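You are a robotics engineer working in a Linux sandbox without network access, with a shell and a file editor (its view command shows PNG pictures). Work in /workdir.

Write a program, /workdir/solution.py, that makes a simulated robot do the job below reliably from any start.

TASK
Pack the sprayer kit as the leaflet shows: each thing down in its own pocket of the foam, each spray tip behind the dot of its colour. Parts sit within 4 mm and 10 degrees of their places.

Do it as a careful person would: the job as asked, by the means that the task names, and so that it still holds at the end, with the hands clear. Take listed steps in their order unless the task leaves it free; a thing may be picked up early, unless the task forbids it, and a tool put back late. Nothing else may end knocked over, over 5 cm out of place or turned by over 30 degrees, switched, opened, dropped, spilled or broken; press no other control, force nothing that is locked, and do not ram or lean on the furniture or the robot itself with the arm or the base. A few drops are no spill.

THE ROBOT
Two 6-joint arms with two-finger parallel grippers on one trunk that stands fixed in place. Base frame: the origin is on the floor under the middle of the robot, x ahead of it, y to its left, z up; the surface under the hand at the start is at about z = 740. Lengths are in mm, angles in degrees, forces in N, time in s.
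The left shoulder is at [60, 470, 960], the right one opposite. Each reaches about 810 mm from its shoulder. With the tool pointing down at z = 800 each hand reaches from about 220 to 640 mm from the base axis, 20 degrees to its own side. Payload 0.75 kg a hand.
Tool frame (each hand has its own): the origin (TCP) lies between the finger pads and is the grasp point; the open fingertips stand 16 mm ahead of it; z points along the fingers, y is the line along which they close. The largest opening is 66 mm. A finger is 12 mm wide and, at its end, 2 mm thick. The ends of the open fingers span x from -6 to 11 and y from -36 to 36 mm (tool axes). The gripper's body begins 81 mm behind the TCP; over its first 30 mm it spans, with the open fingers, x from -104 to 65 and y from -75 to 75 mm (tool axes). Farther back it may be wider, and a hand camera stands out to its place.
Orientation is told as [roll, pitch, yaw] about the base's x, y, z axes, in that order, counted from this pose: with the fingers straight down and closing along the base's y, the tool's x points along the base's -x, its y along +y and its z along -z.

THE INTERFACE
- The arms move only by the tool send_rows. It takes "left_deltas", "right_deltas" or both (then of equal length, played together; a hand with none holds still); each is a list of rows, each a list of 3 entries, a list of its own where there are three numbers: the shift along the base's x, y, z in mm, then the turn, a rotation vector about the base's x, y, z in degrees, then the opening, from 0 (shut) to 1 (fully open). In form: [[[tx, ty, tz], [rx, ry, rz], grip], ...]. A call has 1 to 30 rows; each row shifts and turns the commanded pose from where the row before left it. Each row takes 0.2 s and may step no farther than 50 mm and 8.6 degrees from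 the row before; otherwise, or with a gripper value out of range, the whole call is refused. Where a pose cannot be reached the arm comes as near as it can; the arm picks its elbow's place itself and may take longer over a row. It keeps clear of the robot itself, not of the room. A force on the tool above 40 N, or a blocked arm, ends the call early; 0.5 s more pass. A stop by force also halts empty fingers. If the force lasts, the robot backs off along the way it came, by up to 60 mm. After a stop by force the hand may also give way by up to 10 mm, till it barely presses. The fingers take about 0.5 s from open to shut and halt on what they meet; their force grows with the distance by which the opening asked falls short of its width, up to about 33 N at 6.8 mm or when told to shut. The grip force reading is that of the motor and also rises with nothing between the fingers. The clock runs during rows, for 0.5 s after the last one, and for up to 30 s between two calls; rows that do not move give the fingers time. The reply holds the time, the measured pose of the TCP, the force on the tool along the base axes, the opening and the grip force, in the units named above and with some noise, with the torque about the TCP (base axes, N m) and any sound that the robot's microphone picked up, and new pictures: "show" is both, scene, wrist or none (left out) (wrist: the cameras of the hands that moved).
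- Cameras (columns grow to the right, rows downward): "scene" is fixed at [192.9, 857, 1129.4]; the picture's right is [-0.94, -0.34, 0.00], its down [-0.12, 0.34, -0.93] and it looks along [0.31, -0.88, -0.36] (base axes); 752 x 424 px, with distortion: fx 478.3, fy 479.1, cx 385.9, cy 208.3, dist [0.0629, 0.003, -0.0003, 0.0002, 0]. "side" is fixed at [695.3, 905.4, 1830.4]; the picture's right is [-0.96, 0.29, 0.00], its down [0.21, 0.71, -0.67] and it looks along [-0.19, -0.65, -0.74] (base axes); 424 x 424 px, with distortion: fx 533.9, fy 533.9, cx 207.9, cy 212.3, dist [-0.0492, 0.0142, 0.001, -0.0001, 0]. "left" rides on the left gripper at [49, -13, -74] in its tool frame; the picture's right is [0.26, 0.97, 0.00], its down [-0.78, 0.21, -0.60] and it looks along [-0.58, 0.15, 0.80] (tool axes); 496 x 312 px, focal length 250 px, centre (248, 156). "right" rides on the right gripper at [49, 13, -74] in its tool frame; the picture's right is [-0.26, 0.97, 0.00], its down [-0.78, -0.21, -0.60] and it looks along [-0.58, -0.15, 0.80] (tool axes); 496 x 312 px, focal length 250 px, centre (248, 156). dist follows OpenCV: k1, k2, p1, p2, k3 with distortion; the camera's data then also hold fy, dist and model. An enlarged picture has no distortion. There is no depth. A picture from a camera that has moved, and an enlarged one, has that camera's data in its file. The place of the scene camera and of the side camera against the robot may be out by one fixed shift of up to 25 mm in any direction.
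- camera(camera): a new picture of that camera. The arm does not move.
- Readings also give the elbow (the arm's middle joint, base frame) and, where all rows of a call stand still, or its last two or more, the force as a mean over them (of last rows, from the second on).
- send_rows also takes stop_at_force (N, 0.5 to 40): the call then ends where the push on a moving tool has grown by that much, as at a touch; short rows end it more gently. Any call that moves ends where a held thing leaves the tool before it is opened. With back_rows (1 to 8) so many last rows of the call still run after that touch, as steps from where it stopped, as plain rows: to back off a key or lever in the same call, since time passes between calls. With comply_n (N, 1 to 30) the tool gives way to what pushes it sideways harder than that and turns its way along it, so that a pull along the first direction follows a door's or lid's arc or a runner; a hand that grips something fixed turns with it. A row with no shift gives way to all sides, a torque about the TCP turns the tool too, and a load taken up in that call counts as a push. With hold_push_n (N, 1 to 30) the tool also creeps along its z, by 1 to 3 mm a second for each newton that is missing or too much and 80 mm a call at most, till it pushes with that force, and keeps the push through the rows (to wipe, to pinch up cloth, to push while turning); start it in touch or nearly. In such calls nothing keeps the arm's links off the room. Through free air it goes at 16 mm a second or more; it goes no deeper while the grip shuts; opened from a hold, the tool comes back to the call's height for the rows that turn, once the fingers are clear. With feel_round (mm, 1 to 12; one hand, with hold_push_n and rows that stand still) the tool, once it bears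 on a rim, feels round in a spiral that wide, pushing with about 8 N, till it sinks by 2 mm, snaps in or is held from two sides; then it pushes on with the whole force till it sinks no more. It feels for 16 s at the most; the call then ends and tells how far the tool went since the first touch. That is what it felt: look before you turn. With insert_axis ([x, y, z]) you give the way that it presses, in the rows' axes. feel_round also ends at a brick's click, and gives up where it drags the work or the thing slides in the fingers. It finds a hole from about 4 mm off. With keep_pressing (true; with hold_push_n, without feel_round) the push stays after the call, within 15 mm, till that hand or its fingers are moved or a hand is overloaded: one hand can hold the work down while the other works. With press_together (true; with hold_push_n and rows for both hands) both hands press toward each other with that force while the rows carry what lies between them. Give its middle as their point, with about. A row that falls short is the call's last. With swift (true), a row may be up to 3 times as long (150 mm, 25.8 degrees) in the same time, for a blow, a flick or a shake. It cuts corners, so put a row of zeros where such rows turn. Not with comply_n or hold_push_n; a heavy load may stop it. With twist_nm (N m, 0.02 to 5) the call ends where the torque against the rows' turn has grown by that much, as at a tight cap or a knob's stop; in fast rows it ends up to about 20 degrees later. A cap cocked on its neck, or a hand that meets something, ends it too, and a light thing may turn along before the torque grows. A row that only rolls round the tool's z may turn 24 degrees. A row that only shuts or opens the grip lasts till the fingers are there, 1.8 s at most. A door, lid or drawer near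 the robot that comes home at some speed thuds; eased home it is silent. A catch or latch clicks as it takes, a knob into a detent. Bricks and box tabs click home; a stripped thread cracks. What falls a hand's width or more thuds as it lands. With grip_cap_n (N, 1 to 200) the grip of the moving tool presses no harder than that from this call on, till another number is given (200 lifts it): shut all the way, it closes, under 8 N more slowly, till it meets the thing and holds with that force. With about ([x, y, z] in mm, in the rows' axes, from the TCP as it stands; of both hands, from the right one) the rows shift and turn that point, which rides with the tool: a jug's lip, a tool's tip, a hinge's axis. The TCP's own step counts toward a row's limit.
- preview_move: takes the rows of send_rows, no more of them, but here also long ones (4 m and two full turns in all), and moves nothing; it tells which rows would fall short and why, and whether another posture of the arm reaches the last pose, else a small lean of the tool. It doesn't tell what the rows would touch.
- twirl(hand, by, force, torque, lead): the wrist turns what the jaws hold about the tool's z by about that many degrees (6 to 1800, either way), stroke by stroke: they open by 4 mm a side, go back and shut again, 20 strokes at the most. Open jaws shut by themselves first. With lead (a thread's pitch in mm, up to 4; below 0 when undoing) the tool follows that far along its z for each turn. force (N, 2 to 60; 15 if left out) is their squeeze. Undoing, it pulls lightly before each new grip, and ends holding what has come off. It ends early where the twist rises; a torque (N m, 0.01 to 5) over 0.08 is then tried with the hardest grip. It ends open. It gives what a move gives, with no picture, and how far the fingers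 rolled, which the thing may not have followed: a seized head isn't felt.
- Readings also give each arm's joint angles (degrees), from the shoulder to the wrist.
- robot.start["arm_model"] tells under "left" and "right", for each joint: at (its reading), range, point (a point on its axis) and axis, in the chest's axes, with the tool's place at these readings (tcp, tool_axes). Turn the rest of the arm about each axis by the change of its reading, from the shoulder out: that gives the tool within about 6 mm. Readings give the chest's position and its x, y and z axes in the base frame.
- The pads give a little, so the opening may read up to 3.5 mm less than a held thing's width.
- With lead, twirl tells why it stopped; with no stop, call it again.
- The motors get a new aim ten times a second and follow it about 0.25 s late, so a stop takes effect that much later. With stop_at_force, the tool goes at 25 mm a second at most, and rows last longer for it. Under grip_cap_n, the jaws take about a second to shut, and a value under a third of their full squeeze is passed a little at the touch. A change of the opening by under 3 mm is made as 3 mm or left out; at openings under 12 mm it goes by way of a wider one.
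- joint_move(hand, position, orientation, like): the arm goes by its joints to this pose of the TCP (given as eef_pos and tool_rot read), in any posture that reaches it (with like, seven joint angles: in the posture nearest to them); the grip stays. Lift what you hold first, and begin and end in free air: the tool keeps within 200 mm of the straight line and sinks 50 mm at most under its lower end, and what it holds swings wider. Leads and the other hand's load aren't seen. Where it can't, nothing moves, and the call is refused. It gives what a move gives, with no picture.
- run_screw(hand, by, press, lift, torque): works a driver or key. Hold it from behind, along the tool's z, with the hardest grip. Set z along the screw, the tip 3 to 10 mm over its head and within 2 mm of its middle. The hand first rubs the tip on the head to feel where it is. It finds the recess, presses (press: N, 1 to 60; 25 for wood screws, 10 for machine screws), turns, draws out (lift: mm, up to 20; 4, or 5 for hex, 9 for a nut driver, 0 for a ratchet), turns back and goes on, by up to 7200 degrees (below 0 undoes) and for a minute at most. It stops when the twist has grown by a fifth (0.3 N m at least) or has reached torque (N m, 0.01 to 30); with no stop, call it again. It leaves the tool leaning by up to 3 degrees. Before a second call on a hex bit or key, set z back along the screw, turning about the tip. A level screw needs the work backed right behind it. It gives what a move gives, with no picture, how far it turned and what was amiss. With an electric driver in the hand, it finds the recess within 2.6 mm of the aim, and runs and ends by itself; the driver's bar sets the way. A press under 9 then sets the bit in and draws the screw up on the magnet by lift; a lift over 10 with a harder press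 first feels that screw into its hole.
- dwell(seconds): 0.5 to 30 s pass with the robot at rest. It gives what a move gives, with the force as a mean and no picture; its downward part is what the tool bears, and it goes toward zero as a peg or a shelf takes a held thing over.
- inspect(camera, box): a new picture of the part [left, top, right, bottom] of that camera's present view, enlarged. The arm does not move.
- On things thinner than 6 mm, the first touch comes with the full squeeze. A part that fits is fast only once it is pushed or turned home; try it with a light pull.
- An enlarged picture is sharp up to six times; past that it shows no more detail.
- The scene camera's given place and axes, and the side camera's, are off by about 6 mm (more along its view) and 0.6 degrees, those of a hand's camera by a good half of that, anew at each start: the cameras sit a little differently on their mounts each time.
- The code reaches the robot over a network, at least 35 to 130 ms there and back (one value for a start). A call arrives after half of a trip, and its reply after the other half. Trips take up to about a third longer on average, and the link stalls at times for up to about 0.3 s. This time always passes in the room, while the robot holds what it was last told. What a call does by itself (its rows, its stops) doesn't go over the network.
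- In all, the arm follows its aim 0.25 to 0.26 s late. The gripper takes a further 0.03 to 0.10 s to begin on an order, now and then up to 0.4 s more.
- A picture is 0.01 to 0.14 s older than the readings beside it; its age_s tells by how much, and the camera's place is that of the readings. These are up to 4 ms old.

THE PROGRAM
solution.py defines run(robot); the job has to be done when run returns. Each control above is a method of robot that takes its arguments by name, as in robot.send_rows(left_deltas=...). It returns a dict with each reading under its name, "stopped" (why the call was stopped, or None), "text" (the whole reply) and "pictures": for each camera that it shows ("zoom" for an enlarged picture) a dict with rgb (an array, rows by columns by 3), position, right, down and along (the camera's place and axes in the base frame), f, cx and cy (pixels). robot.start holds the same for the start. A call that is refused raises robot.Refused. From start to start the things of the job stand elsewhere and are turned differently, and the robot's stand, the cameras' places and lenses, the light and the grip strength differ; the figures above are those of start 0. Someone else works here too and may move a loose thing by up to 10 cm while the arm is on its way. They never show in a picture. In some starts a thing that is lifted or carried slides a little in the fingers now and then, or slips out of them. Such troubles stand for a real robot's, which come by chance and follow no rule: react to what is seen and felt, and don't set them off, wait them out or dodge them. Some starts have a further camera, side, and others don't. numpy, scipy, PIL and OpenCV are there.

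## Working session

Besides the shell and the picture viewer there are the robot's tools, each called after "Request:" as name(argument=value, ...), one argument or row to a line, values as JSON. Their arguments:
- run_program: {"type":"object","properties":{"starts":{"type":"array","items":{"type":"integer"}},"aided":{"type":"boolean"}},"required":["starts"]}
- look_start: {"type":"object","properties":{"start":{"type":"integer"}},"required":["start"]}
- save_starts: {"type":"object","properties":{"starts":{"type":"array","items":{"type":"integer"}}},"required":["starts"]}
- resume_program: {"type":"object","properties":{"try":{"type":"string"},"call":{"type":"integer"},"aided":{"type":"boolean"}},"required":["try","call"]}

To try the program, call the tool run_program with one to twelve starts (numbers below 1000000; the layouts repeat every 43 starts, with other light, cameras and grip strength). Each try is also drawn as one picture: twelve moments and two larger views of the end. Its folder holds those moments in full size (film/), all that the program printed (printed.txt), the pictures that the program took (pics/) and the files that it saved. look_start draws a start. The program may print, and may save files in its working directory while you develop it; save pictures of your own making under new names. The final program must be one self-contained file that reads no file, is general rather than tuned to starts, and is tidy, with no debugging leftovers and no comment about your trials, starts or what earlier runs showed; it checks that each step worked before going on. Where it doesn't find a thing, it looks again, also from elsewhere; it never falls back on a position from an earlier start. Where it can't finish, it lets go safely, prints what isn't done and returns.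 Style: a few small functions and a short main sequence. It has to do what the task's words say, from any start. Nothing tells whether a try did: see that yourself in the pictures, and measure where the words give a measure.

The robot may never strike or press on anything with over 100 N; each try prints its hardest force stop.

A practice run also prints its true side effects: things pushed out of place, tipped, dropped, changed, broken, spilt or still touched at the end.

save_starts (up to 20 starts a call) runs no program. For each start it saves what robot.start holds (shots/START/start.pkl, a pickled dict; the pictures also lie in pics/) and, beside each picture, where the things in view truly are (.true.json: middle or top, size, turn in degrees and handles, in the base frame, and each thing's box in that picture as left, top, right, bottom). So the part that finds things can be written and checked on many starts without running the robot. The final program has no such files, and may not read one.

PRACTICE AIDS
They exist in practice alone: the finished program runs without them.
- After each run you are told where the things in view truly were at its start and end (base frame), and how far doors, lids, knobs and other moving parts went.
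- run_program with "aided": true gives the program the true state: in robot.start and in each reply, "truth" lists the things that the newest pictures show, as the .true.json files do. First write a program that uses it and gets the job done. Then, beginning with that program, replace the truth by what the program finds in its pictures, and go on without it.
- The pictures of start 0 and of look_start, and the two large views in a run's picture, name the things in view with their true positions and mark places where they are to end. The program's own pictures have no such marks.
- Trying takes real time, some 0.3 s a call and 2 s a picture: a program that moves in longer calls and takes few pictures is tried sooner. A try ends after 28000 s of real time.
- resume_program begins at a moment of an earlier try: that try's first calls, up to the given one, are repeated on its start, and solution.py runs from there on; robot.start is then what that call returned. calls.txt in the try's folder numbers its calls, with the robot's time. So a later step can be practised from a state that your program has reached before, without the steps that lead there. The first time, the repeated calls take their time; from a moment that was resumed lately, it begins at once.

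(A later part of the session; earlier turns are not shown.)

```bash
cd /workdir; cat dev/m0_head.py dev/m1_arm.py dev/m2_shapes.py dev/m3_kit.py
```

```text
"""Pack the sprayer kit as its leaflet shows. Lengths are in mm, angles in degrees."""
import contextlib
import functools
import itertools

import cv2
import numpy as np
from scipy.optimize import least_squares
from scipy.spatial import ConvexHull
from scipy.spatial.transform import Rotation

TABLE, CARTON_TOP = 740.0, 890.0
UP = np.array([0.0, 0.0, 1.0])
inv, norm = np.linalg.inv, np.linalg.norm


class Trouble(Exception):
    """A step did not work."""


# ---------------------------------------------------------------- poses, as 4 x 4 matrices

def pose(shift=(0, 0, 0), turn=(0, 0, 0)):
    """The pose with this origin and this rotation vector."""
    m = np.eye(4)
    m[:3, :3], m[:3, 3] = cv2.Rodrigues(np.radians(np.array(turn, float)))[0], shift
    return m


def turn_of(m):
    return Rotation.from_matrix(m[..., :3, :3]).as_rotvec(degrees=True)


def tilt(m):
    """How far the z axis of a pose leans from the vertical."""
    return np.degrees(np.arccos(np.clip(m[..., 2, 2], -1, 1)))


def spin(degrees):
    return pose(turn=(0, 0, degrees))


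def about(point, turn):
    return pose(point, turn) @ pose(-np.array(point))


def raised(m, height):
    return pose((0, 0, height)) @ m


def levelled(m):
    """The pose with the same origin and the same heading of its y axis, and with z straight up."""
    return pose(m[:3, 3], (0, 0, np.degrees(np.arctan2(-m[0, 1], m[1, 1]))))


def carry(m, points):
    """The points, given in the frame m, in the frame that m is given in."""
    return np.asarray(points, float) @ m[..., :3, :3].swapaxes(-1, -2) + m[..., None, :3, 3]


def unit(v):
    return v / np.maximum(norm(v, axis=-1, keepdims=True), 1e-9)


def grid(*axes):
    """All combinations of the values on these axes."""
    return np.stack(np.meshgrid(*axes, indexing="ij"), -1).astype(float)


# ---------------------------------------------------------------- the arms

SHOULDER = {"left": np.array([60.0, 470, 960]), "right": np.array([60.0, -470, 960])}
UPPER_ARM, FOREARM, HAND = np.array([60.0, 0, 300]), 300.0, 199.7
FINGERS_DOWN = pose(turn=(0, 180, 0))
LEAN_BACK = np.array([0, -1, 0, 0, 1, 0])
OPEN, WRIST_LIMIT, ELBOW_ROOM = 66.0, 120.0, 82.0


def tool_pose(side, q):
    """Forward kinematics."""
    upper = pose(SHOULDER[side], (0, 0, q[0])) @ pose(turn=(0, q[1], 0))
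    fore = upper @ pose(UPPER_ARM, (0, q[2], 0)) @ spin(q[3])
    return fore @ pose((0, 0, FOREARM), (0, q[4], 0)) @ pose((0, 0, HAND), (0, 0, q[5]))


def joints_for(side, tool):
    """Inverse kinematics for one pose or many; NaN where the arm is too short."""
    x, y, z = np.moveaxis(tool[..., :3, 3] - HAND * tool[..., :3, 2] - SHOULDER[side], -1, 0)
    a, crook = norm(UPPER_ARM), np.arctan2(UPPER_ARM[0], UPPER_ARM[2])
    with np.errstate(invalid="ignore"):
        bend = np.arccos((x * x + y * y + z * z - a * a - FOREARM ** 2) / (2 * a * FOREARM))
    waist = np.arctan2(y, x)
    lean = np.arctan2(np.hypot(x, y), z) - np.arctan2(FOREARM * np.sin(bend), a + FOREARM * np.cos(bend))
    c, s, cw, sw = np.cos(lean + bend), np.sin(lean + bend), np.cos(waist), np.sin(waist)
    fore = np.moveaxis(np.array([[c * cw, c * sw, -s], [-sw, cw, 0 * c], [s * cw, s * sw, c]]), (0, 1), (-2, -1))
    w = fore @ tool[..., :3, :3]
    wrist = (np.arctan2(w[..., 1, 2], w[..., 0, 2]), np.arccos(np.clip(w[..., 2, 2], -1, 1)),
             np.arctan2(w[..., 2, 1], -w[..., 2, 0]))
    return np.degrees(np.stack([waist, lean - crook, bend + crook, *wrist], -1))


def joint_path(start, end, arch, shares):
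    """Joint angles along the way; arch leans the shoulder back in between, which lifts the hand."""
    path = start + np.outer(shares, end - start) + arch * np.outer(np.sin(np.pi * shares) ** 0.7, LEAN_BACK)
    path[:, 4] = np.minimum(path[:, 4], WRIST_LIMIT)
    return path


def camera_pose(picture):
    axes = np.array([picture["right"], picture["down"], picture["along"]]).T
    return pose(picture["position"], Rotation.from_matrix(axes).as_rotvec(degrees=True))


class Arm:
    """One arm under closed-loop control of its joints.

    The motors' aim has to lead each joint by its sag and, while it moves, by its friction.
    The true arm differs from its readings by constant errors, which calibration finds."""

    FRICTION = np.array([0.08, 0.92, 0.36, 0.1, 0.22, 0.08])
    CLOSE_ENOUGH = np.array([0.04, 0.05, 0.06, 0.15, 0.12, 0.3])

    def __init__(self, robot, side):
        self.robot, self.side = robot, side
        self.read(robot.start)
        self.mount = inv(tool_pose(side, self.q)) @ camera_pose(robot.start["pictures"][side])
        self.set_errors(np.zeros(17))
        self.aim, self.sag, self.opening, self.load = self.q, np.zeros(6), OPEN, None
        self.table_colour, self.table_hues, self.snags, self.adrift = 255 * TABLE_GREEN, [], [], False

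    def set_errors(self, errors):
        """Six joint offsets, the shift and turn of the lens, the shift and tilt of the arm's foot."""
        self.offsets, self.lens = errors[:6], self.mount @ pose(errors[6:9], errors[9:12])
        self.foot = pose(errors[12:15]) @ about(SHOULDER[self.side], (*errors[15:], 0))

    def read(self, reply):
        turn = Rotation.from_euler("xyz", reply[self.side + "_tool_rot"], degrees=True).as_rotvec(degrees=True)
        self.q = joints_for(self.side, pose(reply[self.side + "_eef_pos"], turn) @ FINGERS_DOWN)
        self.width, self.posture = reply[self.side + "_width"], reply[self.side + "_joint angles"]
        self.time = reply["time_s"]

    @property
    def tool(self):
        return self.tool_at(self.q)

    def tool_at(self, q):
        return self.foot @ tool_pose(self.side, q + self.offsets)

    def joints(self, tool):
        return joints_for(self.side, inv(self.foot) @ tool) - self.offsets

    def elbow_room(self, q):
        """How much farther the elbow may stand out to the side, where there can be a wall."""
        waist, lean = np.radians(q[..., :1]), np.radians(q[..., 1:2])
        ahead = UPPER_ARM[0] * np.cos(lean) + UPPER_ARM[2] * np.sin(lean)
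        return ELBOW_ROOM - ahead * np.sin(waist) * np.sign(SHOULDER[self.side][1])

    def strain(self, tool):
        """A cost that rises toward the joints' limits, the singular postures, and those in which the arm got stuck."""
        low, high = np.array([-120, -70, 32, -110, 8, -170]), np.array([120, 66, 168, 110, 118, 170])
        q = self.joints(tool)
        room = np.nan_to_num(np.concatenate([np.minimum(q - low, high - q), self.elbow_room(q)], -1), nan=-99)
        snagged = sum(25 * (abs(q - snag).max(-1) < 12) for snag in self.snags)
        return snagged + (np.maximum(1 - room / [10, 10, 25, 40, 25, 15, 12], 0) ** 2 * 5 + 1000 * (room < 0)).sum(-1)

    def send(self, aims, **options):
        """Play these motor aims, one row each unless the step is too long for one."""
        if np.isnan(aims).any():
            raise Trouble(f"the {self.side} arm is at full stretch")
        rows, last = [], tool_pose(self.side, self.aim)
        for aim in aims:
            this = tool_pose(self.side, aim)
            shift, turn = (this - last)[:3, 3], turn_of(this @ inv(last))
            n = int(max(norm(shift) / 48, norm(turn) / 8.4)) + 1
            rows += [[(shift / n).tolist(), (turn / n).round(6).tolist(), self.opening / OPEN]] * n
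            last = this
        for first in range(0, len(rows), 30):
            reply = self.robot.send_rows(**{self.side + "_deltas": rows[first:first + 30]}, **options)
            self.read(reply)
            if reply["stopped"] or "out of reach" in reply["text"]:
                self.aim, self.adrift = self.q + self.sag, True
                self.snags.append(self.q)
                raise Trouble(f"the {self.side} arm was stopped: {reply['stopped'] or 'it cannot get there'}")
        self.aim = aims[-1]

    def step(self, target, arch=0):
        """One smooth move of the joints, arched upward if asked; what it falls short by corrects the next one."""
        if np.isnan(target).any():
            raise Trouble(f"the {self.side} arm cannot reach that far")
        way = target - self.q
        push = np.sign(way) * (abs(way) > self.CLOSE_ENOUGH)
        n = int(np.sqrt(np.max(abs(way) * [1, 1, 1, 0.6, 0.6, 0.4]) + 2 * arch) * 2.5) + 1
        shares = 0.5 - 0.5 * np.cos(np.minimum(np.arange(1, n + 2) / n, 1) * np.pi)
        self.send(joint_path(self.q, target, arch, shares) + self.sag + push * self.FRICTION)
        self.sag = np.clip(self.sag + (target - self.q) * np.where(abs(way) > 2, 1, 0.4 * abs(push)), -5, 5)

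    def nudge(self, shift, rows=1):
        """Shift the aim without turning it, which is the arm's steadiest small move."""
        shift = (tool_pose(self.side, self.joints(pose(shift) @ self.tool)) - tool_pose(self.side, self.q))[:3, 3]
        aim = tool_pose(self.side, self.aim)
        self.send([joints_for(self.side, pose(shift * share) @ aim) for share in np.arange(1, rows + 1) / rows])

    def set_opening(self, opening, **options):
        self.opening = float(np.clip(opening, 0, OPEN))
        self.send([self.aim] * 3, **options)

    def jump(self, q):
        """Let the robot find its own way to these angles; after it, the aim is known exactly."""
        tool = tool_pose(self.side, q)
        angles = Rotation.from_matrix((tool @ FINGERS_DOWN)[:3, :3]).as_euler("xyz", degrees=True)
        self.read(self.robot.joint_move(hand=self.side, position=tool[:3, 3].tolist(), orientation=angles.tolist(),
                                        like=list(self.posture)))
        self.aim, self.sag, self.adrift = q, q - self.q, False


# ---------------------------------------------------------------- shapes

# Weights on red, green and blue whose sum drops from a thing of that colour to what lies around it.
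CONTRAST = {"red": (1, -1, 0), "orange": (1, -0.3, -0.7), "yellow": (0.8, 0.2, -1), "green": (0, 0.9, -1.5),
            "blue": (-0.6, -0.4, 1), "purple": (0.5, -1, 0.5), "white": (0.9, -0.8, 0.5), "grey": (0.9, -1, 0.5),
            "black": (0.65, -1.3, 0.45), "jet": (0.65, -1.3, 0.45), "light": (0.33, 0.34, 0.33),
            "dark": (-0.33, -0.34, -0.33)}
# Hue, its tolerance, and the ranges of saturation and value, with the table's green taken as TABLE_GREEN.
TABLE_GREEN = np.array([72, 108, 86], np.float32) / 255
SHADES = {"table": (143, 22, 0.18, 0.55, 0.1, 0.8), "red": (-3, 17, 0.4, 1, 0.15, 9),
          "orange": (28, 13, 0.42, 1, 0.3, 9), "yellow": (54, 12, 0.5, 1, 0.25, 9),
          "green": (122, 12, 0.35, 1, 0.15, 9), "blue": (207, 25, 0.3, 1, 0.12, 9),
          "purple": (270, 32, 0.18, 1, 0.2, 9), "white": (0, 180, 0, 0.18, 0.5, 9),
          "grey": (0, 180, 0, 0.17, 0.24, 0.8), "black": (0, 180, 0, 0.22, 0, 0.36), "jet": (0, 180, 0, 0.22, 0, 0.24),
          "pale": (0, 180, 0, 0.17, 0.43, 0.9), "foam": (0, 180, 0, 0.2, 0.08, 0.55),
          "light": (0, 180, 0, 0.4, 0.25, 9)}


class Solid:
    """A convex body of one colour."""

    def __init__(self, colour, points):
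        hull = ConvexHull(points)
        self.colour, self.points = colour, hull.points[hull.vertices]
        self.planes, self.facets = np.unique(hull.equations.round(4), axis=0), hull.points[hull.simplices]
        self.cloud = np.vstack([self.points, self.skin(np.ptp(self.points, axis=0).max() / 12)])

    def entry(self, eye, points, margin=0.0):
        """Where the rays from the eye (0) through the points (1) enter the body; infinite if they miss it."""
        rate = (points - eye) @ self.planes[:, :3].T
        with np.errstate(divide="ignore", invalid="ignore"):
            t = (margin - self.planes[:, 3] - self.planes[:, :3] @ eye) / rate
        enter, leave = np.where(rate < 0, t, 0).max(1), np.where(rate >= 0, t, np.inf).min(1)
        return np.where(enter < leave, enter, np.inf)

    def skin(self, spacing):
        """Points all over the surface, about this far apart."""
        n = int(norm(self.facets - np.roll(self.facets, 1, 1), axis=2).max() / spacing) + 2
        shares = np.array([(a, b, n - a - b) for a in range(n + 1) for b in range(n + 1 - a)]) / n
        points = np.vstack([self.points, *(shares @ self.facets)])
        return points[np.unique((points / spacing).round(), axis=0, return_index=True)[1]]


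def intrusion(points, bodies):
    """How deep these points reach into any of these (pose, solid) pairs; below 0 where they keep clear."""
    return max(-(carry(inv(place), points) @ solid.planes[:, :3].T + solid.planes[:, 3]).max(1).min()
               for place, solid in bodies)


class Mark:
    """The anticlockwise outline of a flat patch that faces up; a sunk one is the floor of a round well this deep."""

    def __init__(self, colour, points, sunk=0.0):
        self.colour, self.points, self.sunk = colour, np.array(points, float), sunk


def ring(radius, z, x=0.0, y=0.0, n=40):
    a = np.arange(n) * 2 * np.pi / n
    return np.c_[x + radius * np.cos(a), y + radius * np.sin(a), np.full(n, z)]


def lathe(*profile):
    """Points of a body of revolution about z, from (radius, z) pairs."""
    return np.vstack([ring(r, z) for r, z in profile])


def rectangle(x0, x1, y0, y1, z):
    return np.array([(x0, y0, z), (x1, y0, z), (x1, y1, z), (x0, y1, z)], float)


def block(x0, x1, y0, y1, z0, z1, round_by=0.0):
    """Points of a box with rounded edges."""
    low, high = np.array([x0, y0, z0]) + round_by, np.array([x1, y1, z1]) - round_by
    ways = unit(np.array(list(itertools.product((1e-6, 1), repeat=3))[1:]))
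    return np.vstack([np.where(np.array(s) > 0, high, low) + round_by * ways * s
                      for s in itertools.product((-1, 1), repeat=3)])


def oval(a, b, z, power):
    """Between an ellipse (power 1) and a rectangle (power 0)."""
    circle = ring(1, 0, n=32)
    return np.sign(circle) * abs(circle) ** power * [a, b, 0] + [0, 0, z]


def along_x(points, z, y=0.0):
    """Lay a shape down so that its z axis runs along x."""
    return carry(pose((0, y, z), (0, 90, 0)), points)


def along_y(points, z, x=0.0):
    return carry(pose((x, 0, z), (-90, 0, 0)), points)


def sample(outline, spacing):
    """Points along a closed outline, and its direction at each."""
    edges = np.roll(outline, -1, 0) - outline
    lengths = norm(edges, axis=1) + 1e-9
    ends = np.cumsum(lengths)
    count = max(int(ends[-1] / spacing), 10)
    at = (np.arange(count) + 0.5) * ends[-1] / count
    i = np.searchsorted(ends, at)
    return outline[i] + edges[i] * (1 - (ends[i] - at) / lengths[i])[:, None], unit(edges[i])


FINGERTIP = 16.5
FINGER = Solid("black", np.vstack([rectangle(-w, w, inner, outer, z) for w, inner, outer, z in (
    (6, 0, 2.5, FINGERTIP), (24, 2.5, 21, -40), (28, 3, 24, -50), (20, 3, 25, -81))]))
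FINGER_SKIN = FINGER.skin(6)
HAND_SKIN = np.vstack([Solid("black", points).skin(16) for points in (
    block(-17, 17, -75, 75, -100, -81), block(-45, 32, -32, 32, -135, -100), block(25, 65, -28, 28, -100, -72),
    np.vstack([rectangle(-108, -45, -23, 23, -97), rectangle(-128, -45, -23, 23, -145)]),
    block(-28, 28, -28, 28, -230, -135))])


def fingers(tool, opening):
    """The two fingers, as (pose, solid) pairs."""
    return [(tool @ spin(a) @ pose((0, opening / 2, 0)), FINGER) for a in (0, 180)]


def finger_skin(opening):
    """Points all over both fingers, in the tool's frame; for one opening or many."""
    one = FINGER_SKIN + np.multiply.outer(opening, [[0, 0.5, 0]])
    return np.concatenate([one, one * [1, -1, 1]], -2)


# ---------------------------------------------------------------- the kit

FOAM, RIM = 37.0, 64.0
TIP_COLOURS, TIPS_X, DOTS_Y = ("red", "green", "grey"), (94, 124, 154), -36.5
SAME = np.eye(4)
ANY_SPIN = [spin(a) for a in range(0, 360, 15)]
UPRIGHT, ROLLED, TOPPLED, FLIPPED, REVERSED = (0, 0, 0), (90, 0, 0), (0, 90, 0), (0, 180, 0), (0, 0, 180)


class Thing:
    """Something rigid. Its pose is None until it is found.

    twins are the turns that leave it the same; rests are those in which it can lie, the usual one first."""

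    def __init__(self, name, solids, grips=(), marks=(), twins=(SAME,), rests=(UPRIGHT,), spacing=1.5):
        self.name, self.solids, self.grips, self.marks = name, solids, grips, list(marks)
        self.twins, self.spacing, self.pose, self.mirages = np.array(twins), spacing, None, []
        self.colour, self.points = solids[0].colour, np.vstack([solid.points for solid in solids])
        self.coloured = [solid for solid in solids if solid.colour != "light"]
        self.skin = np.vstack([solid.skin(8) for solid in solids])
        self.middle = (self.points.min(0) + self.points.max(0)) / 2
        self.radius = norm(self.points - self.middle, axis=1).max()
        turned = [pose(turn=turn) @ pose(-self.middle) for turn in rests]
        self.rests = [raised(m, -carry(m, self.points)[:, 2].min()) for m in turned]

    @property
    def place(self):
        return carry(self.pose, [self.middle])[0]


class Part(Thing):
    """A thing to pack. seat is its place in the box; lookalikes are turns that only a close look can tell.

    It is set in lead mm toward the box's y, and is surely in its pocket from leeway mm above its seat on."""

    def __init__(self, name, seat, *shape, squeeze=200, lookalikes=(), lead=0, leeway=None, **more):
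        super().__init__(name, *shape, **more)
        self.seat, self.depth, self.squeeze, self.lead = pose(seat), FOAM - seat[2], squeeze, lead
        self.leeway = leeway or max(0.45 * self.depth, self.depth - 12)
        self.lookalikes = [about(self.middle, turn) for turn in lookalikes]
        self.last_place, self.doubtful, self.checked = np.array([450, 0, TABLE]), False, False
        self.tries, self.losses = 0, 0

    def lose(self, message, mirage=False):
        """Forget the pose. After a mirage, the next search leans toward other places."""
        self.mirages += [self.place] * mirage
        self.last_place, self.pose, self.losses = self.place, None, self.losses + 1
        raise Trouble(f"the {self.name} {message}")


class Grip:
    """A pose of the tool in a thing's frame, the thing's width there, and how unwelcome it is."""

    def __init__(self, tool, width, cost=0.0):
        self.tool, self.width, self.cost = tool, width, cost


def pinches(point, width, depth, yaws, cost=0.0, steepest=50):
    """Grips that close on this point at every pitch; the fingertips end depth below it."""
    grips = []
    for yaw, pitch in itertools.product(yaws, range(-steepest, steepest + 1, 5)):
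        bite = max((depth - 6 * abs(np.sin(np.radians(pitch)))) / np.cos(np.radians(pitch)), 1.5)
        tool = pose(point) @ spin(yaw) @ pose(turn=(0, 180 + pitch, 0)) @ pose((0, 0, bite - FINGERTIP))
        grips.append(Grip(tool, width, cost))
    return grips


def turned_about(height, turn, grips):
    """These grips, turned about the point at this height in a thing."""
    return [Grip(about((0, 0, height), turn) @ grip.tool, grip.width, grip.cost) for grip in grips]


def either_end(height, grips):
    return grips + turned_about(height / 2, FLIPPED, grips)


def across(height, width, turn=TOPPLED, yaw=0, steepest=20):
    """Grips from above for a thing that has fallen over, at what was this height."""
    return turned_about(height, turn, pinches((0, 0, height), width, 5, (yaw, yaw + 180), steepest=steepest))


def sprayer():
    bars = [block(-92.8, -57.5, -92.6, 35, 7, 47, 3), block(-16.5, -2.2, -82, 35, 7, 47, 3),
            block(-80, -12, -92.6, -72.5, 7, 47, 3), block(-80, -8, 12.5, 35, 7, 47, 3)]
    rear = np.vstack([oval(24.5, 31, -111, 0.8), oval(26.4, 32.8, -109, 0.8), oval(26.4, 32.8, 4, 0.8)])
    front = np.vstack([oval(24.8, 31.2, 4, 0.8), oval(24.7, 30, 110.6, 0.8)])
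    body = [along_x(rear, 27, 59.2), along_x(front, 27, 59.2), along_y(lathe((14, 20), (14, 35)), 27, 60)]
    screws = [Mark("dark", ring(3, 47, x, y)) for x, y in ((-82.7, 19), (-9.3, 19.2), (-82.7, -81.5), (-12.8, -81.4))]
    grips = [grip for y in (-5, -25, -45) for grip in pinches((-9.4, y, 37), 14.3, 9, (90, 270), -0.3 * y)]
    solids, hand = [Solid("white", points) for points in body + bars], np.vstack([finger_skin(26), HAND_SKIN])
    grips = [grip for grip in grips if intrusion(carry(grip.tool, hand), [(SAME, solid) for solid in solids]) < -3]
    return Part("sprayer", (-49.85, 23.3, 10), solids, grips, screws, rests=[(2.7, 0, 0)], spacing=3, lead=1.5,
                leeway=4.5)


def bottle(x):
    solids = [Solid("white", block(-22.1, 22.1, -49.2, 31.3, 0, 44.3, 5.8)),
              Solid("blue", along_y(lathe((14.2, 31.3), (14.2, 49)), 22.1))]
    return Part("bottle", (x, -27.8, 15), solids, pinches((0, -6, 32), 44.2, 9, (90, 270)),
                rests=[UPRIGHT, ROLLED], spacing=2.5)


def hank():
    """Its last rest is no steady one: set down like that, it falls flat."""
    cable = np.vstack([oval(33.5 - inset, 12 - inset, z, 0.81) for inset, z in ((2, 0), (0, 2), (0, 16.4), (2, 18.3))])
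    solids = [Solid("jet", cable), Solid("white", block(-10, 10, -12, 12, 0, 17.9))]
    grips = pinches((0, 0, 12), 24, 5, (0, 180)) + across(9, 18, ROLLED)
    return Part("cable hank", (85, -103, 29), solids, grips, [Mark("light", rectangle(-10, 10, -12, 12, 17.9))],
                twins=[SAME, spin(180)], rests=[UPRIGHT, ROLLED, (40, 0, 0)])


def battery():
    solids = [Solid("purple", along_x(lathe((8.1, -32.5), (9, -31.6), (9, 19)), 9)),
              Solid("red", along_x(lathe((9, 19), (9, 31.6), (8.1, 32.5)), 9))]
    return Part("battery", (-8, -103, 28), solids, pinches((0, 0, 9), 18, 5.3, (0, 180)),
                twins=[about((0, 0, 9), (roll, 0, 0)) for roll in (0, -12, 12, -24, 24)], lookalikes=[REVERSED])


def brush():
    solids = [Solid("orange", block(-45, 21.8, -6.1, 6.1, 0, 16.1, 2.7)),
              Solid("white", block(21.8, 45.1, -5.1, 5.1, 1.2, 15.2, 2))]
    from_the_side = turned_about(8, (-90, 0, 0), pinches((-2, 0, 9), 16.1, 5, (0, 180)))
    return Part("brush", (-110, -103, 30), solids, pinches((-2, 0, 11), 12.2, 5, (0, 180)) + from_the_side,
                twins=[SAME, about((0, 0, 8.05), (180, 0, 0))], rests=[UPRIGHT, ROLLED, (0, -90, 0)],
                lookalikes=[REVERSED, ROLLED])


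def adaptor():
    solids = [Solid("black", block(-12.9, 12.9, -20, 20, 0, 42, 2.8)),
              Solid("white", block(-2.4, 2.4, -6, 6, 41.9, 42.1))]
    grips = either_end(42, pinches((0, 0, 32), 25.8, 10, (90,)) + pinches((0, 0, 32), 40, 10, (0,), 1))
    grips += across(21, 40) + across(21, 25.8, ROLLED, 90)
    return Part("adaptor", (148, 28, 17), solids, grips, [Mark("light", rectangle(-2.5, 2.5, -6.1, 6.1, 42))],
                twins=[SAME, spin(180)], rests=[UPRIGHT, TOPPLED, ROLLED], lookalikes=[ROLLED, FLIPPED, (-90, 0, 0)])


def cup():
    grips = either_end(42, pinches((0, 0, 31), 37, 9, (0,))) + across(21, 37)
    marks = [Mark("dark", ring(16.9, 42)), Mark("grey", ring(16.9, 2), 40)]
    return Part("cup", (102, 30, 17), [Solid("blue", lathe((18.5, 0), (18.5, 42)))], grips, marks,
                twins=ANY_SPIN, rests=[UPRIGHT, TOPPLED], lookalikes=[FLIPPED], squeeze=12)


def funnel():
    """Its last rest is no steady one: set down like that, it rocks upright."""
    solids = [Solid("yellow", lathe((25, 0), (25, 9.8), (6, 26))), Solid("yellow", lathe((6, 26), (5, 44)))]
    grips = pinches((0, 0, 36), 11, 7, (0,), steepest=80) + across(36, 11, steepest=10)
    return Part("funnel", (125, 88, 18), solids, grips, [Mark("dark", ring(3.8, 44))],
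                twins=ANY_SPIN, rests=[UPRIGHT, (0, 120.3, 0), (0, 30, 0)], squeeze=15)


def tip(colour, x):
    solids = [Solid(colour, lathe((8.95, 0), (8.95, 23.7), (5, 30.7)))]
    grips = either_end(30.7, pinches((0, 0, 19), 17.9, 6, (0,))) + across(14, 17.9)
    marks = [Mark("light", ring(5, 30.7)), Mark("dark", ring(1.55, 30.7))]
    return Part(f"{colour} tip", (x, -18, 24.5), solids, grips, marks,
                twins=ANY_SPIN, rests=[UPRIGHT, TOPPLED], lookalikes=[FLIPPED], spacing=1)


def spare_filter(x):
    solids = [Solid("orange", lathe((7.9, 0), (8.7, 0.8), (8.7, 31.2), (7.9, 32)))]
    solids += [Solid("light", lathe((9, z), (9, z + 3.5))) for z in (2, 26.5)]
    return Part("filter", (x, -62, 24), solids, pinches((0, 0, 21), 18, 7, (0,)) + across(16, 18), spacing=1,
                twins=ANY_SPIN + [about((0, 0, 16), FLIPPED) @ turn for turn in ANY_SPIN], rests=[UPRIGHT, TOPPLED])


def pockets():
    """The pockets' outlines in the box's frame: x runs to the right as the leaflet shows it, y to the sprayer."""
    outlines = [[(-163.1, 49.1), (-144.3, 49.1), (-144.3, -70.3), (-50.5, -70.3), (-50.5, 49.1), (-6.3, 49.1),
                 (-6.3, 37.2), (26.3, 37.2), (26.3, 49.1), (63.4, 49.1), (63.4, 116.9), (-163.1, 116.9)]]
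    outlines += [[(x - 23, -78), (x + 23, -78), (x + 23, 4), (x + 15.3, 4), (x + 15.3, 22.4), (x - 15.3, 22.4),
                  (x - 15.3, 4), (x - 23, 4)] for x in (-12, 50)]
    slots = [(-110, -103, 46, 7), (-8, -103, 33.5, 10), (85, -103, 35, 13), (148, 28, 14, 21)]
    holes = [(125, 88, 25.95), (102, 30, 19.45), (105, -62, 9.82), (145, -62, 9.82)] + [(x, -18, 9.82) for x in TIPS_X]
    return ([np.c_[outline, np.full(len(outline), FOAM)] for outline in outlines]
            + [rectangle(x - a, x + a, y - b, y + b, FOAM) for x, y, a, b in slots]
            + [ring(r, FOAM, x, y) for x, y, r in holes])


def kit_box():
    walls = [block(-179, -176, -134, 134, 0, RIM), block(176, 179, -134, 134, 0, RIM),
             block(-179, 179, -134, -131, 0, RIM), block(-179, 179, 131, 134, 0, RIM)]
    solids = [Solid("foam", block(-176, 176, -131, 131, 0, FOAM))] + [Solid("light", wall) for wall in walls]
    outlines = pockets() + [rectangle(-176, 176, -130.9, 130.9, height) for height in (FOAM, RIM)]
    spots = [(x, y, 0) for x in range(-150, 151, 30) for y in (-132.5, 132.5)]
    spots += [(x, y, 90) for y in range(-105, 106, 30) for x in (-177.5, 177.5)]
    grips = [grip for x, y, yaw in spots for grip in pinches((x, y, RIM - 8), 3, 8, (yaw, yaw + 180), steepest=30)]
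    return Thing("box", solids, grips, [Mark("dark", outline) for outline in outlines], spacing=4)


def board():
    return Thing("board", [Solid("grey", block(-110, 110, -52.5, 52.5, 0, 8))], spacing=4)
```

```bash
cd /workdir; cat dev/m4_vision.py dev/m5_motion.py; cat tmp/c6.py; cat dev/ed.py
```

```text
# ---------------------------------------------------------------- fitting shapes to pictures

class View:
    """A picture from a hand's camera. Its pose follows from the arm's readings and latest calibration."""

    def __init__(self, arm, picture):
        self.arm, self.q, self.opening, self.offset = arm, arm.q, arm.width, SAME
        self.rgb = cv2.GaussianBlur(picture["rgb"].astype(np.float32), (0, 0), 0.7)
        self.size = np.array(self.rgb.shape[1::-1])
        self.focal, self.middle = picture["f"], np.array([picture["cx"], picture["cy"]]) - 0.5
        hue, saturation, value = cv2.split(cv2.cvtColor(self.rgb, cv2.COLOR_RGB2HSV))
        table = (abs(hue - 141) < 33) & (saturation > 0.2) & (saturation < 0.55) & (value > 40)
        if table.mean() > 0.03:
            arm.table_hues.append(np.percentile(hue[table], 35))
            table &= abs(hue - np.median(arm.table_hues)) < 9
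        if table.mean() > 0.03:
            arm.table_colour = np.median(self.rgb[table], 0)
        self.gain = TABLE_GREEN / arm.table_colour

    @property
    def tool(self):
        return self.offset @ self.arm.tool_at(self.q)

    @property
    def camera(self):
        return self.tool @ self.arm.lens

    def project(self, seen):
        """Pixels of points given in the camera's frame."""
        return seen[..., :2] / np.maximum(seen[..., 2:], 1) * self.focal + self.middle

    def colours(self, pixels):
        pixels = pixels.astype(np.float32)
        return cv2.remap(self.rgb, pixels[..., 0], pixels[..., 1], cv2.INTER_LINEAR, borderMode=cv2.BORDER_REPLICATE)

    def overhead(self, image, size, height):
        """An image of this view laid on a level plane, in table cells of this size; 0 out of sight."""
        cell = np.array([[0, size, CORNER[0]], [size, 0, CORNER[1]], [0, 0, height], [0, 0, 1]])
        lens = np.array([[self.focal, 0, self.middle[0]], [0, self.focal, self.middle[1]], [0, 0, 1]])
        warp, cells = lens @ inv(self.camera)[:3] @ cell, np.ceil(SPAN[::-1] / size).astype(int)
        return cv2.warpPerspective(image.astype(np.float32), warp, cells, flags=cv2.INTER_LINEAR | cv2.WARP_INVERSE_MAP)

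    def painted(self, colour, pixels=None):
        """Which pixels, of these or of all, have this colour."""
        hue, tolerance, *ranges = SHADES[colour]
        hsv = cv2.cvtColor((self.rgb if pixels is None else self.colours(pixels)) * self.gain, cv2.COLOR_RGB2HSV)
        within = (hsv[..., 1:] >= ranges[::2]) & (hsv[..., 1:] <= ranges[1::2])
        return within.all(2) & (abs((hsv[..., 0] - hue + 180) % 360 - 180) <= tolerance)

    def covered(self, bodies, grow=5):
        """Which pixels these (pose, solid) pairs take up."""
        mask, to_camera = np.zeros(self.rgb.shape[:2], np.uint8), inv(self.camera)
        for place, solid in bodies:
            seen = carry(to_camera @ place, solid.cloud)
            if (seen[:, 2] > 4).any():
                outline = cv2.convexHull(self.project(seen[seen[:, 2] > 4]).clip(-3e4, 3e4).astype(np.int32))
                cv2.fillConvexPoly(mask, outline, 1)
        return cv2.dilate(mask, np.ones((grow, grow))) > 0

    def unblocked(self, bodies=()):
        return ~self.covered(fingers(self.tool, self.opening), 11) & ~self.covered(bodies, 3)


def shown_outline(model, shape, eye, pixels):
    """Points on a mark or on a solid's silhouette, with their directions, but for those hidden or seen end on."""
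    if isinstance(shape, Mark):
        points, ways = sample(shape.points, model.spacing)
        keep = unit(eye - points)[:, 2] > 0.2
        if shape.sunk:
            mouth = points + (eye - points) * shape.sunk / (eye - points)[:, 2:]
            keep &= norm(mouth[:, :2], axis=1) < norm(points[:, :2], axis=1) - 1.5
        else:
            keep &= np.all([solid.entry(eye, points, -0.5) > 1 for solid in model.solids], 0)
    else:
        corners = cv2.convexHull(pixels.astype(np.float32), clockwise=True, returnPoints=False)[:, 0]
        points, ways = sample(shape.points[corners], model.spacing)
        keep = abs((ways * unit(eye - points)).sum(1)) < 0.96
        for solid in set(model.solids) - {shape}:
            keep &= solid.entry(eye, points, 0.15) > (1e9 if solid.colour == shape.colour else 1)
    return np.c_[points, ways, np.tile(CONTRAST[shape.colour], (len(points), 1))][keep]


def visible_edges(model, at, view, others):
    """Points on the model's silhouette and marks that the view can show: (points, directions, contrasts)."""
    to_camera = inv(view.camera) @ at
    eye = inv(to_camera)[:3, 3]
    found = np.vstack([shown_outline(model, shape, eye, view.project(carry(to_camera, shape.points)))
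                       for shape in model.solids + model.marks if shape.colour in CONTRAST])
    seen = carry(to_camera, found[:, :3])
    pixels = view.project(seen)
    found = found[(seen[:, 2] > 20) & (pixels > 3).all(1) & (pixels < view.size - 4).all(1)]
    for (place, solid), depth in [(f, 1e9) for f in fingers(view.tool, view.opening)] + [(o, 1) for o in others]:
        to_solid = inv(place) @ at
        found = found[solid.entry(carry(to_solid, [eye])[0], carry(to_solid, found[:, :3]), 0.8) > depth]
    return found[:, :3], found[:, 3:6], found[:, 6:]


def match_edges(model, at, view, others, reach):
    """Look across each visible edge, as far as reach, for its step in colour.

    Gives the edge points and, for each, the plane through the camera in which the step lies.
    Before the foam, the edges of black things are too vague for a close match."""
    points, ways, contrasts = visible_edges(model, at, view, others)
    if not len(points):
        return points, np.zeros((0, 4)), np.zeros(0)
    camera = view.camera
    seen = carry(inv(camera) @ at, points)
    pixels = view.project(seen)
    along = unit(view.project(carry(inv(camera) @ at, points + 0.1 * ways)) - pixels)
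    out = along[:, ::-1] * [-1, 1]
    pixel = seen[:, 2] / view.focal
    span = np.maximum(reach / pixel, 2)[:, None]
    steps = np.arange(-int(span.max()) - 3, int(span.max()) + 4)
    line = pixels[:, None] + steps[:, None] * out[:, None]
    profile = sum(view.colours(line + side * along[:, None]) for side in (-1.5, 0, 1.5)) / 3
    level = (profile * contrasts[:, None]).sum(2)
    drop = (level[:, :-4] + level[:, 1:-3] - level[:, 3:-1] - level[:, 4:]) / 2
    slope = norm(profile[:, 1:-3] - profile[:, 3:-1], axis=2)
    strength = np.sqrt(np.maximum(drop, -0.3 * drop) * slope)
    steps, rows = steps[2:-2], np.arange(len(points))
    appeal = np.minimum(strength, 40 + strength / 4) * (1.5 - 0.5 * (steps / span) ** 2) * (abs(steps) <= span)
    if reach > 2:
        tint = (np.log(profile + 20) * contrasts[:, None]).sum(2)
        appeal *= np.clip(abs(tint[:, :-4] - tint[:, 4:]), 0.1, 1)
    best = np.clip(appeal.argmax(1), 1, len(steps) - 2)
    a, b, c = (strength[rows, best + k] for k in (-1, 0, 1))
    hit = pixels + out * (steps[best] + np.clip(0.5 * (a - c) / np.minimum(a - 2 * b + c, -1e-6), -1, 1))[:, None]
    ray = np.c_[(hit - view.middle) / view.focal, np.ones(len(hit))]
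    normal = unit(np.cross(ray, np.c_[along, np.zeros(len(hit))])) @ camera[:3, :3].T
    planes = np.c_[normal, -normal @ camera[:3, 3]]
    black = (contrasts == CONTRAST["black"]).all(1)
    planes[(b < 4) | black & (drop[rows, best] < 0)] = np.nan
    telling = ~black | (reach > 4) | view.painted("table", line).any(1)
    return points[telling], planes[telling], pixel[telling]


class Fit:
    """The pose at which a model's edges agree best with some views.

    slack tells how far the guess may be out: three shifts and three turns, in a frame at the model's middle unless
    another is given. A seventh unknown is the glare that makes things look wider or thinner than they are.
    seen counts the edge points in sight, count those that lie on an edge in the pictures; quality is their share."""

    def __init__(self, model, guess, views, slack, reaches, others=(), frame=None, start=(0,) * 6):
        frame = pose(carry(guess, [model.middle])[0]) if frame is None else frame
        change, prior = np.append(start, 0.0), np.diag(1 / np.square([*slack, 0.5]))

        def changed():
            return frame @ pose(change[:3], change[3:6]) @ inv(frame) @ guess

        for reach in reaches:
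            points, planes, pixel = map(np.concatenate, zip(*(
                match_edges(model, changed(), view, others, reach) for view in views)))
            self.seen, ok = len(points), np.isfinite(planes[:, 0])
            points, planes, pixel, blur = points[ok], planes[ok], pixel[ok], np.hypot(0.12, 0.4 * pixel[ok])
            for tolerance in reach / np.array([2, 3, 4, 5]):
                placed, normal = carry(changed(), points), planes[:, :3] @ frame[:3, :3]
                miss = (placed * planes[:, :3]).sum(1) + planes[:, 3] + change[6] * pixel
                slopes = np.c_[normal, np.radians(np.cross(carry(inv(frame), placed) - change[:3], normal)), pixel]
                weight = 1 / (1 + (miss / np.maximum(tolerance, 2 * blur)) ** 2) ** 2 / blur ** 2
                weighted = slopes.T * weight * min(1, 40 / max(len(miss), 1))
                self.doubt = inv(weighted @ slopes + prior)
                change -= self.doubt @ (weighted @ miss + prior @ change)
        self.pose, self.count = changed(), int((abs(miss) < 3 * blur).sum())
        self.quality, self.change = self.count / max(self.seen, 20), change


def best_fit(model, guess, views, slack, others=(), frame=None):
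    """A fit from the guess or, if that is poor, from one of some starts scattered around it."""
    best = Fit(model, guess, views, slack, (4, 2, 1, 1), others, frame)
    reaches = [reach for reach in (20, 13, 8, 5, 3, 2, 1) if reach <= max(8, 1.3 * slack[0])]
    for start in np.random.default_rng(0).normal(0, slack, (16, 6)) * np.linspace(0, 1.5, 16)[:, None]:
        if best.quality < 0.87:
            fit = Fit(model, guess, views, slack, reaches, others, frame, start)
            best = fit if fit.quality > best.quality + 0.05 else best
    return best


# ---------------------------------------------------------------- moving among things

CORNER, SPAN = np.array([0.0, -850.0]), np.array([900.0, 1700.0])
WALL, DECK = 1500.0, (175, 838)
ROBOT = [(SAME, Solid(None, block(-300, DECK[0], -610, 610, 770, DECK[1])))] + [
    (pose(shoulder), Solid(None, lathe((radius, -125), (radius, top))))
    for shoulder in SHOULDER.values() for radius, top in ((100, -15), (60, 60))]


def table_cells(size):
    return grid(*(np.arange(low, low + span, size) for low, span in zip(CORNER, SPAN)))


class Terrain:
    """The height of everything over the table, in three layers that keep more and more distance."""

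    CELL = 2.0

    def __init__(self, clutter, bodies):
        cells = table_cells(self.CELL)
        top = cv2.resize(clutter.astype(np.float32), cells.shape[1::-1], interpolation=cv2.INTER_NEAREST)
        for place, solid in bodies + ROBOT:
            corners = self.index(carry(place, solid.points))
            patch = tuple(slice(low, high + 1) for low, high in zip(corners.min(0), corners.max(0)))
            under = np.c_[cells[patch].reshape(-1, 2), np.zeros(top[patch].size)]
            sky = carry(inv(place), [under.mean(0) + 1e6 * UP])[0]
            heights = 1e6 * (1 - solid.entry(sky, carry(inv(place), under)))
            top[patch] = np.maximum(top[patch], heights.reshape(top[patch].shape))
        self.layers = np.dstack([top] + [cv2.dilate(top, cv2.getStructuringElement(cv2.MORPH_ELLIPSE, (n, n))) + lift
                                         for n, lift in ((5, 0), (15, 10))])

    def index(self, points):
        return np.clip((points[..., :2] - CORNER) / self.CELL + 0.5, 0, SPAN / self.CELL - 1).astype(int)

    def depth(self, points):
        """How deep the deepest of each set of points lies in each layer."""
        at = self.index(points)
        return np.maximum(self.layers[at[..., 0], at[..., 1]] - points[..., 2:], 0).max(-2)

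    def cost(self, tools, opening):
        """Large where the hand would hit something, small where it would come near, above all to the robot's deck."""
        tips, hand = carry(tools, finger_skin(opening)), carry(tools, HAND_SKIN)
        by_deck = sum(((DECK[0] + 16 - p[..., 0]) * (p[..., 2] < DECK[1] + 10)).max(-1).clip(0) for p in (tips, hand))
        return self.depth(tips) @ [20, 0.5, 0] + self.depth(hand) @ [20, 2, 0.3] + 2 * by_deck


def pose_costs(arm, tools, terrain, clearance=0.0):
    """The cost of holding each of these tool poses with open fingers, at least this far over things."""
    costs = arm.strain(tools)
    costs[costs < 1000] += terrain.cost(raised(tools[costs < 1000], -clearance), OPEN)
    return costs


def travel(arm, tool, terrain):
    """Go to a pose in free air, in an arch over what lies between."""
    target, shares = arm.joints(tool), np.linspace(0.02, 0.98, 30)
    if arm.strain(tool) >= 1000:
        raise Trouble(f"the {arm.side} arm cannot reach that far")
    load = [carry(arm.load.held, arm.load.skin)] if arm.load else []
    points = np.vstack([finger_skin(arm.width), HAND_SKIN, *load])

    def risk(arch):
        path = joint_path(arm.q, target, arch, shares)
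        depths = terrain.depth(carry(np.array([arm.tool_at(q) for q in path]), points) - 18 * UP)
        return (depths @ [10, 3, 1]).sum() - 20 * arm.elbow_room(path).clip(max=0).sum() + arch

    arm.step(target, min((0, 3, 6, 10, 16, 24, 34), key=risk))
    if arm.adrift:
        with contextlib.suppress(arm.robot.Refused):
            arm.jump(target)


VIEWS = np.array([spin(yaw) @ pose(turn=(0, 180 - lean, 0)) @ spin(roll)
                  for lean, yaw in [(0, 0)] + list(itertools.product((14, 28, 42), range(0, 360, 30)))
                  for roll in range(0, 360, 30)])


def viewpoints(arm, target, distance, terrain):
    """Tool poses from which the camera has the target between the fingertips, with their costs."""
    tools = pose(target) @ VIEWS @ pose((0, 0, -distance), (-9, 0, 0)) @ inv(arm.lens)
    return tools, pose_costs(arm, tools, terrain, 30) + 30 * (1 + VIEWS[:, 2, 2])

exec(open('/workdir/dev/pl.py').read())
run,name=sys.argv[1:3]; ks=list(map(int,sys.argv[3:]))
L=loadlog(run); b=setup(run); b2,V=allviews(L); b.arms=b2.arms
F=[(i,l[2]) for i,l in enumerate(L) if l[0]=='note' and l[1]=='check' and l[2][0]==name]; ims=[]
for k in ks:
    i,f=F[k]; views=[v for v in V if v.i<i][-len(f[3]):]
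    for v,o in zip(views,f[3]): v.offset=o
    for p,at in zip(b.parts,f[4]): p.pose=at
    b.box.pose=f[5]; t=[p for p in b.parts if p.name==name][0]; others=b.bodies(t)
    fit = best_fit(t, t.pose, views, (3, 3, 5, 8, 8, 3), others)
    R=[fit] + [Fit(t, fit.pose @ turn, views, (3, 3, 3, 5, 5, 3), (4, 2, 1, 1), others) for turn in lookalikes(b, t, fit.pose)]
    print([(r.count,r.seen,round(r.quality,2),round(overlap(t,r.pose,views,others),2),round(overlap(t,r.pose,views,()),2)) for r in R])
    for r in R[:2]: ims+=[show(v,t,r.pose,70,220,others=others) for v in views[:3]]
sheet(ims,6)
def sub(f,a,b,n=1):
    import glob
    f=glob.glob('/workdir/dev/'+f+'_*.py')[0]
    s=open(f).read(); assert s.count(a)>=1,(f,a); assert n==0 or s.count(a)==n,(f,a,s.count(a)); open(f,'w').write(s.replace(a,b))
def swap(f,a,b,new):
    import glob
    f=glob.glob('/workdir/dev/'+f+'_*.py')[0]
    s=open(f).read(); i=s.index(a); j=s.index(b,i+1) if b else len(s); open(f,'w').write(s[:i]+new+s[j:])
```

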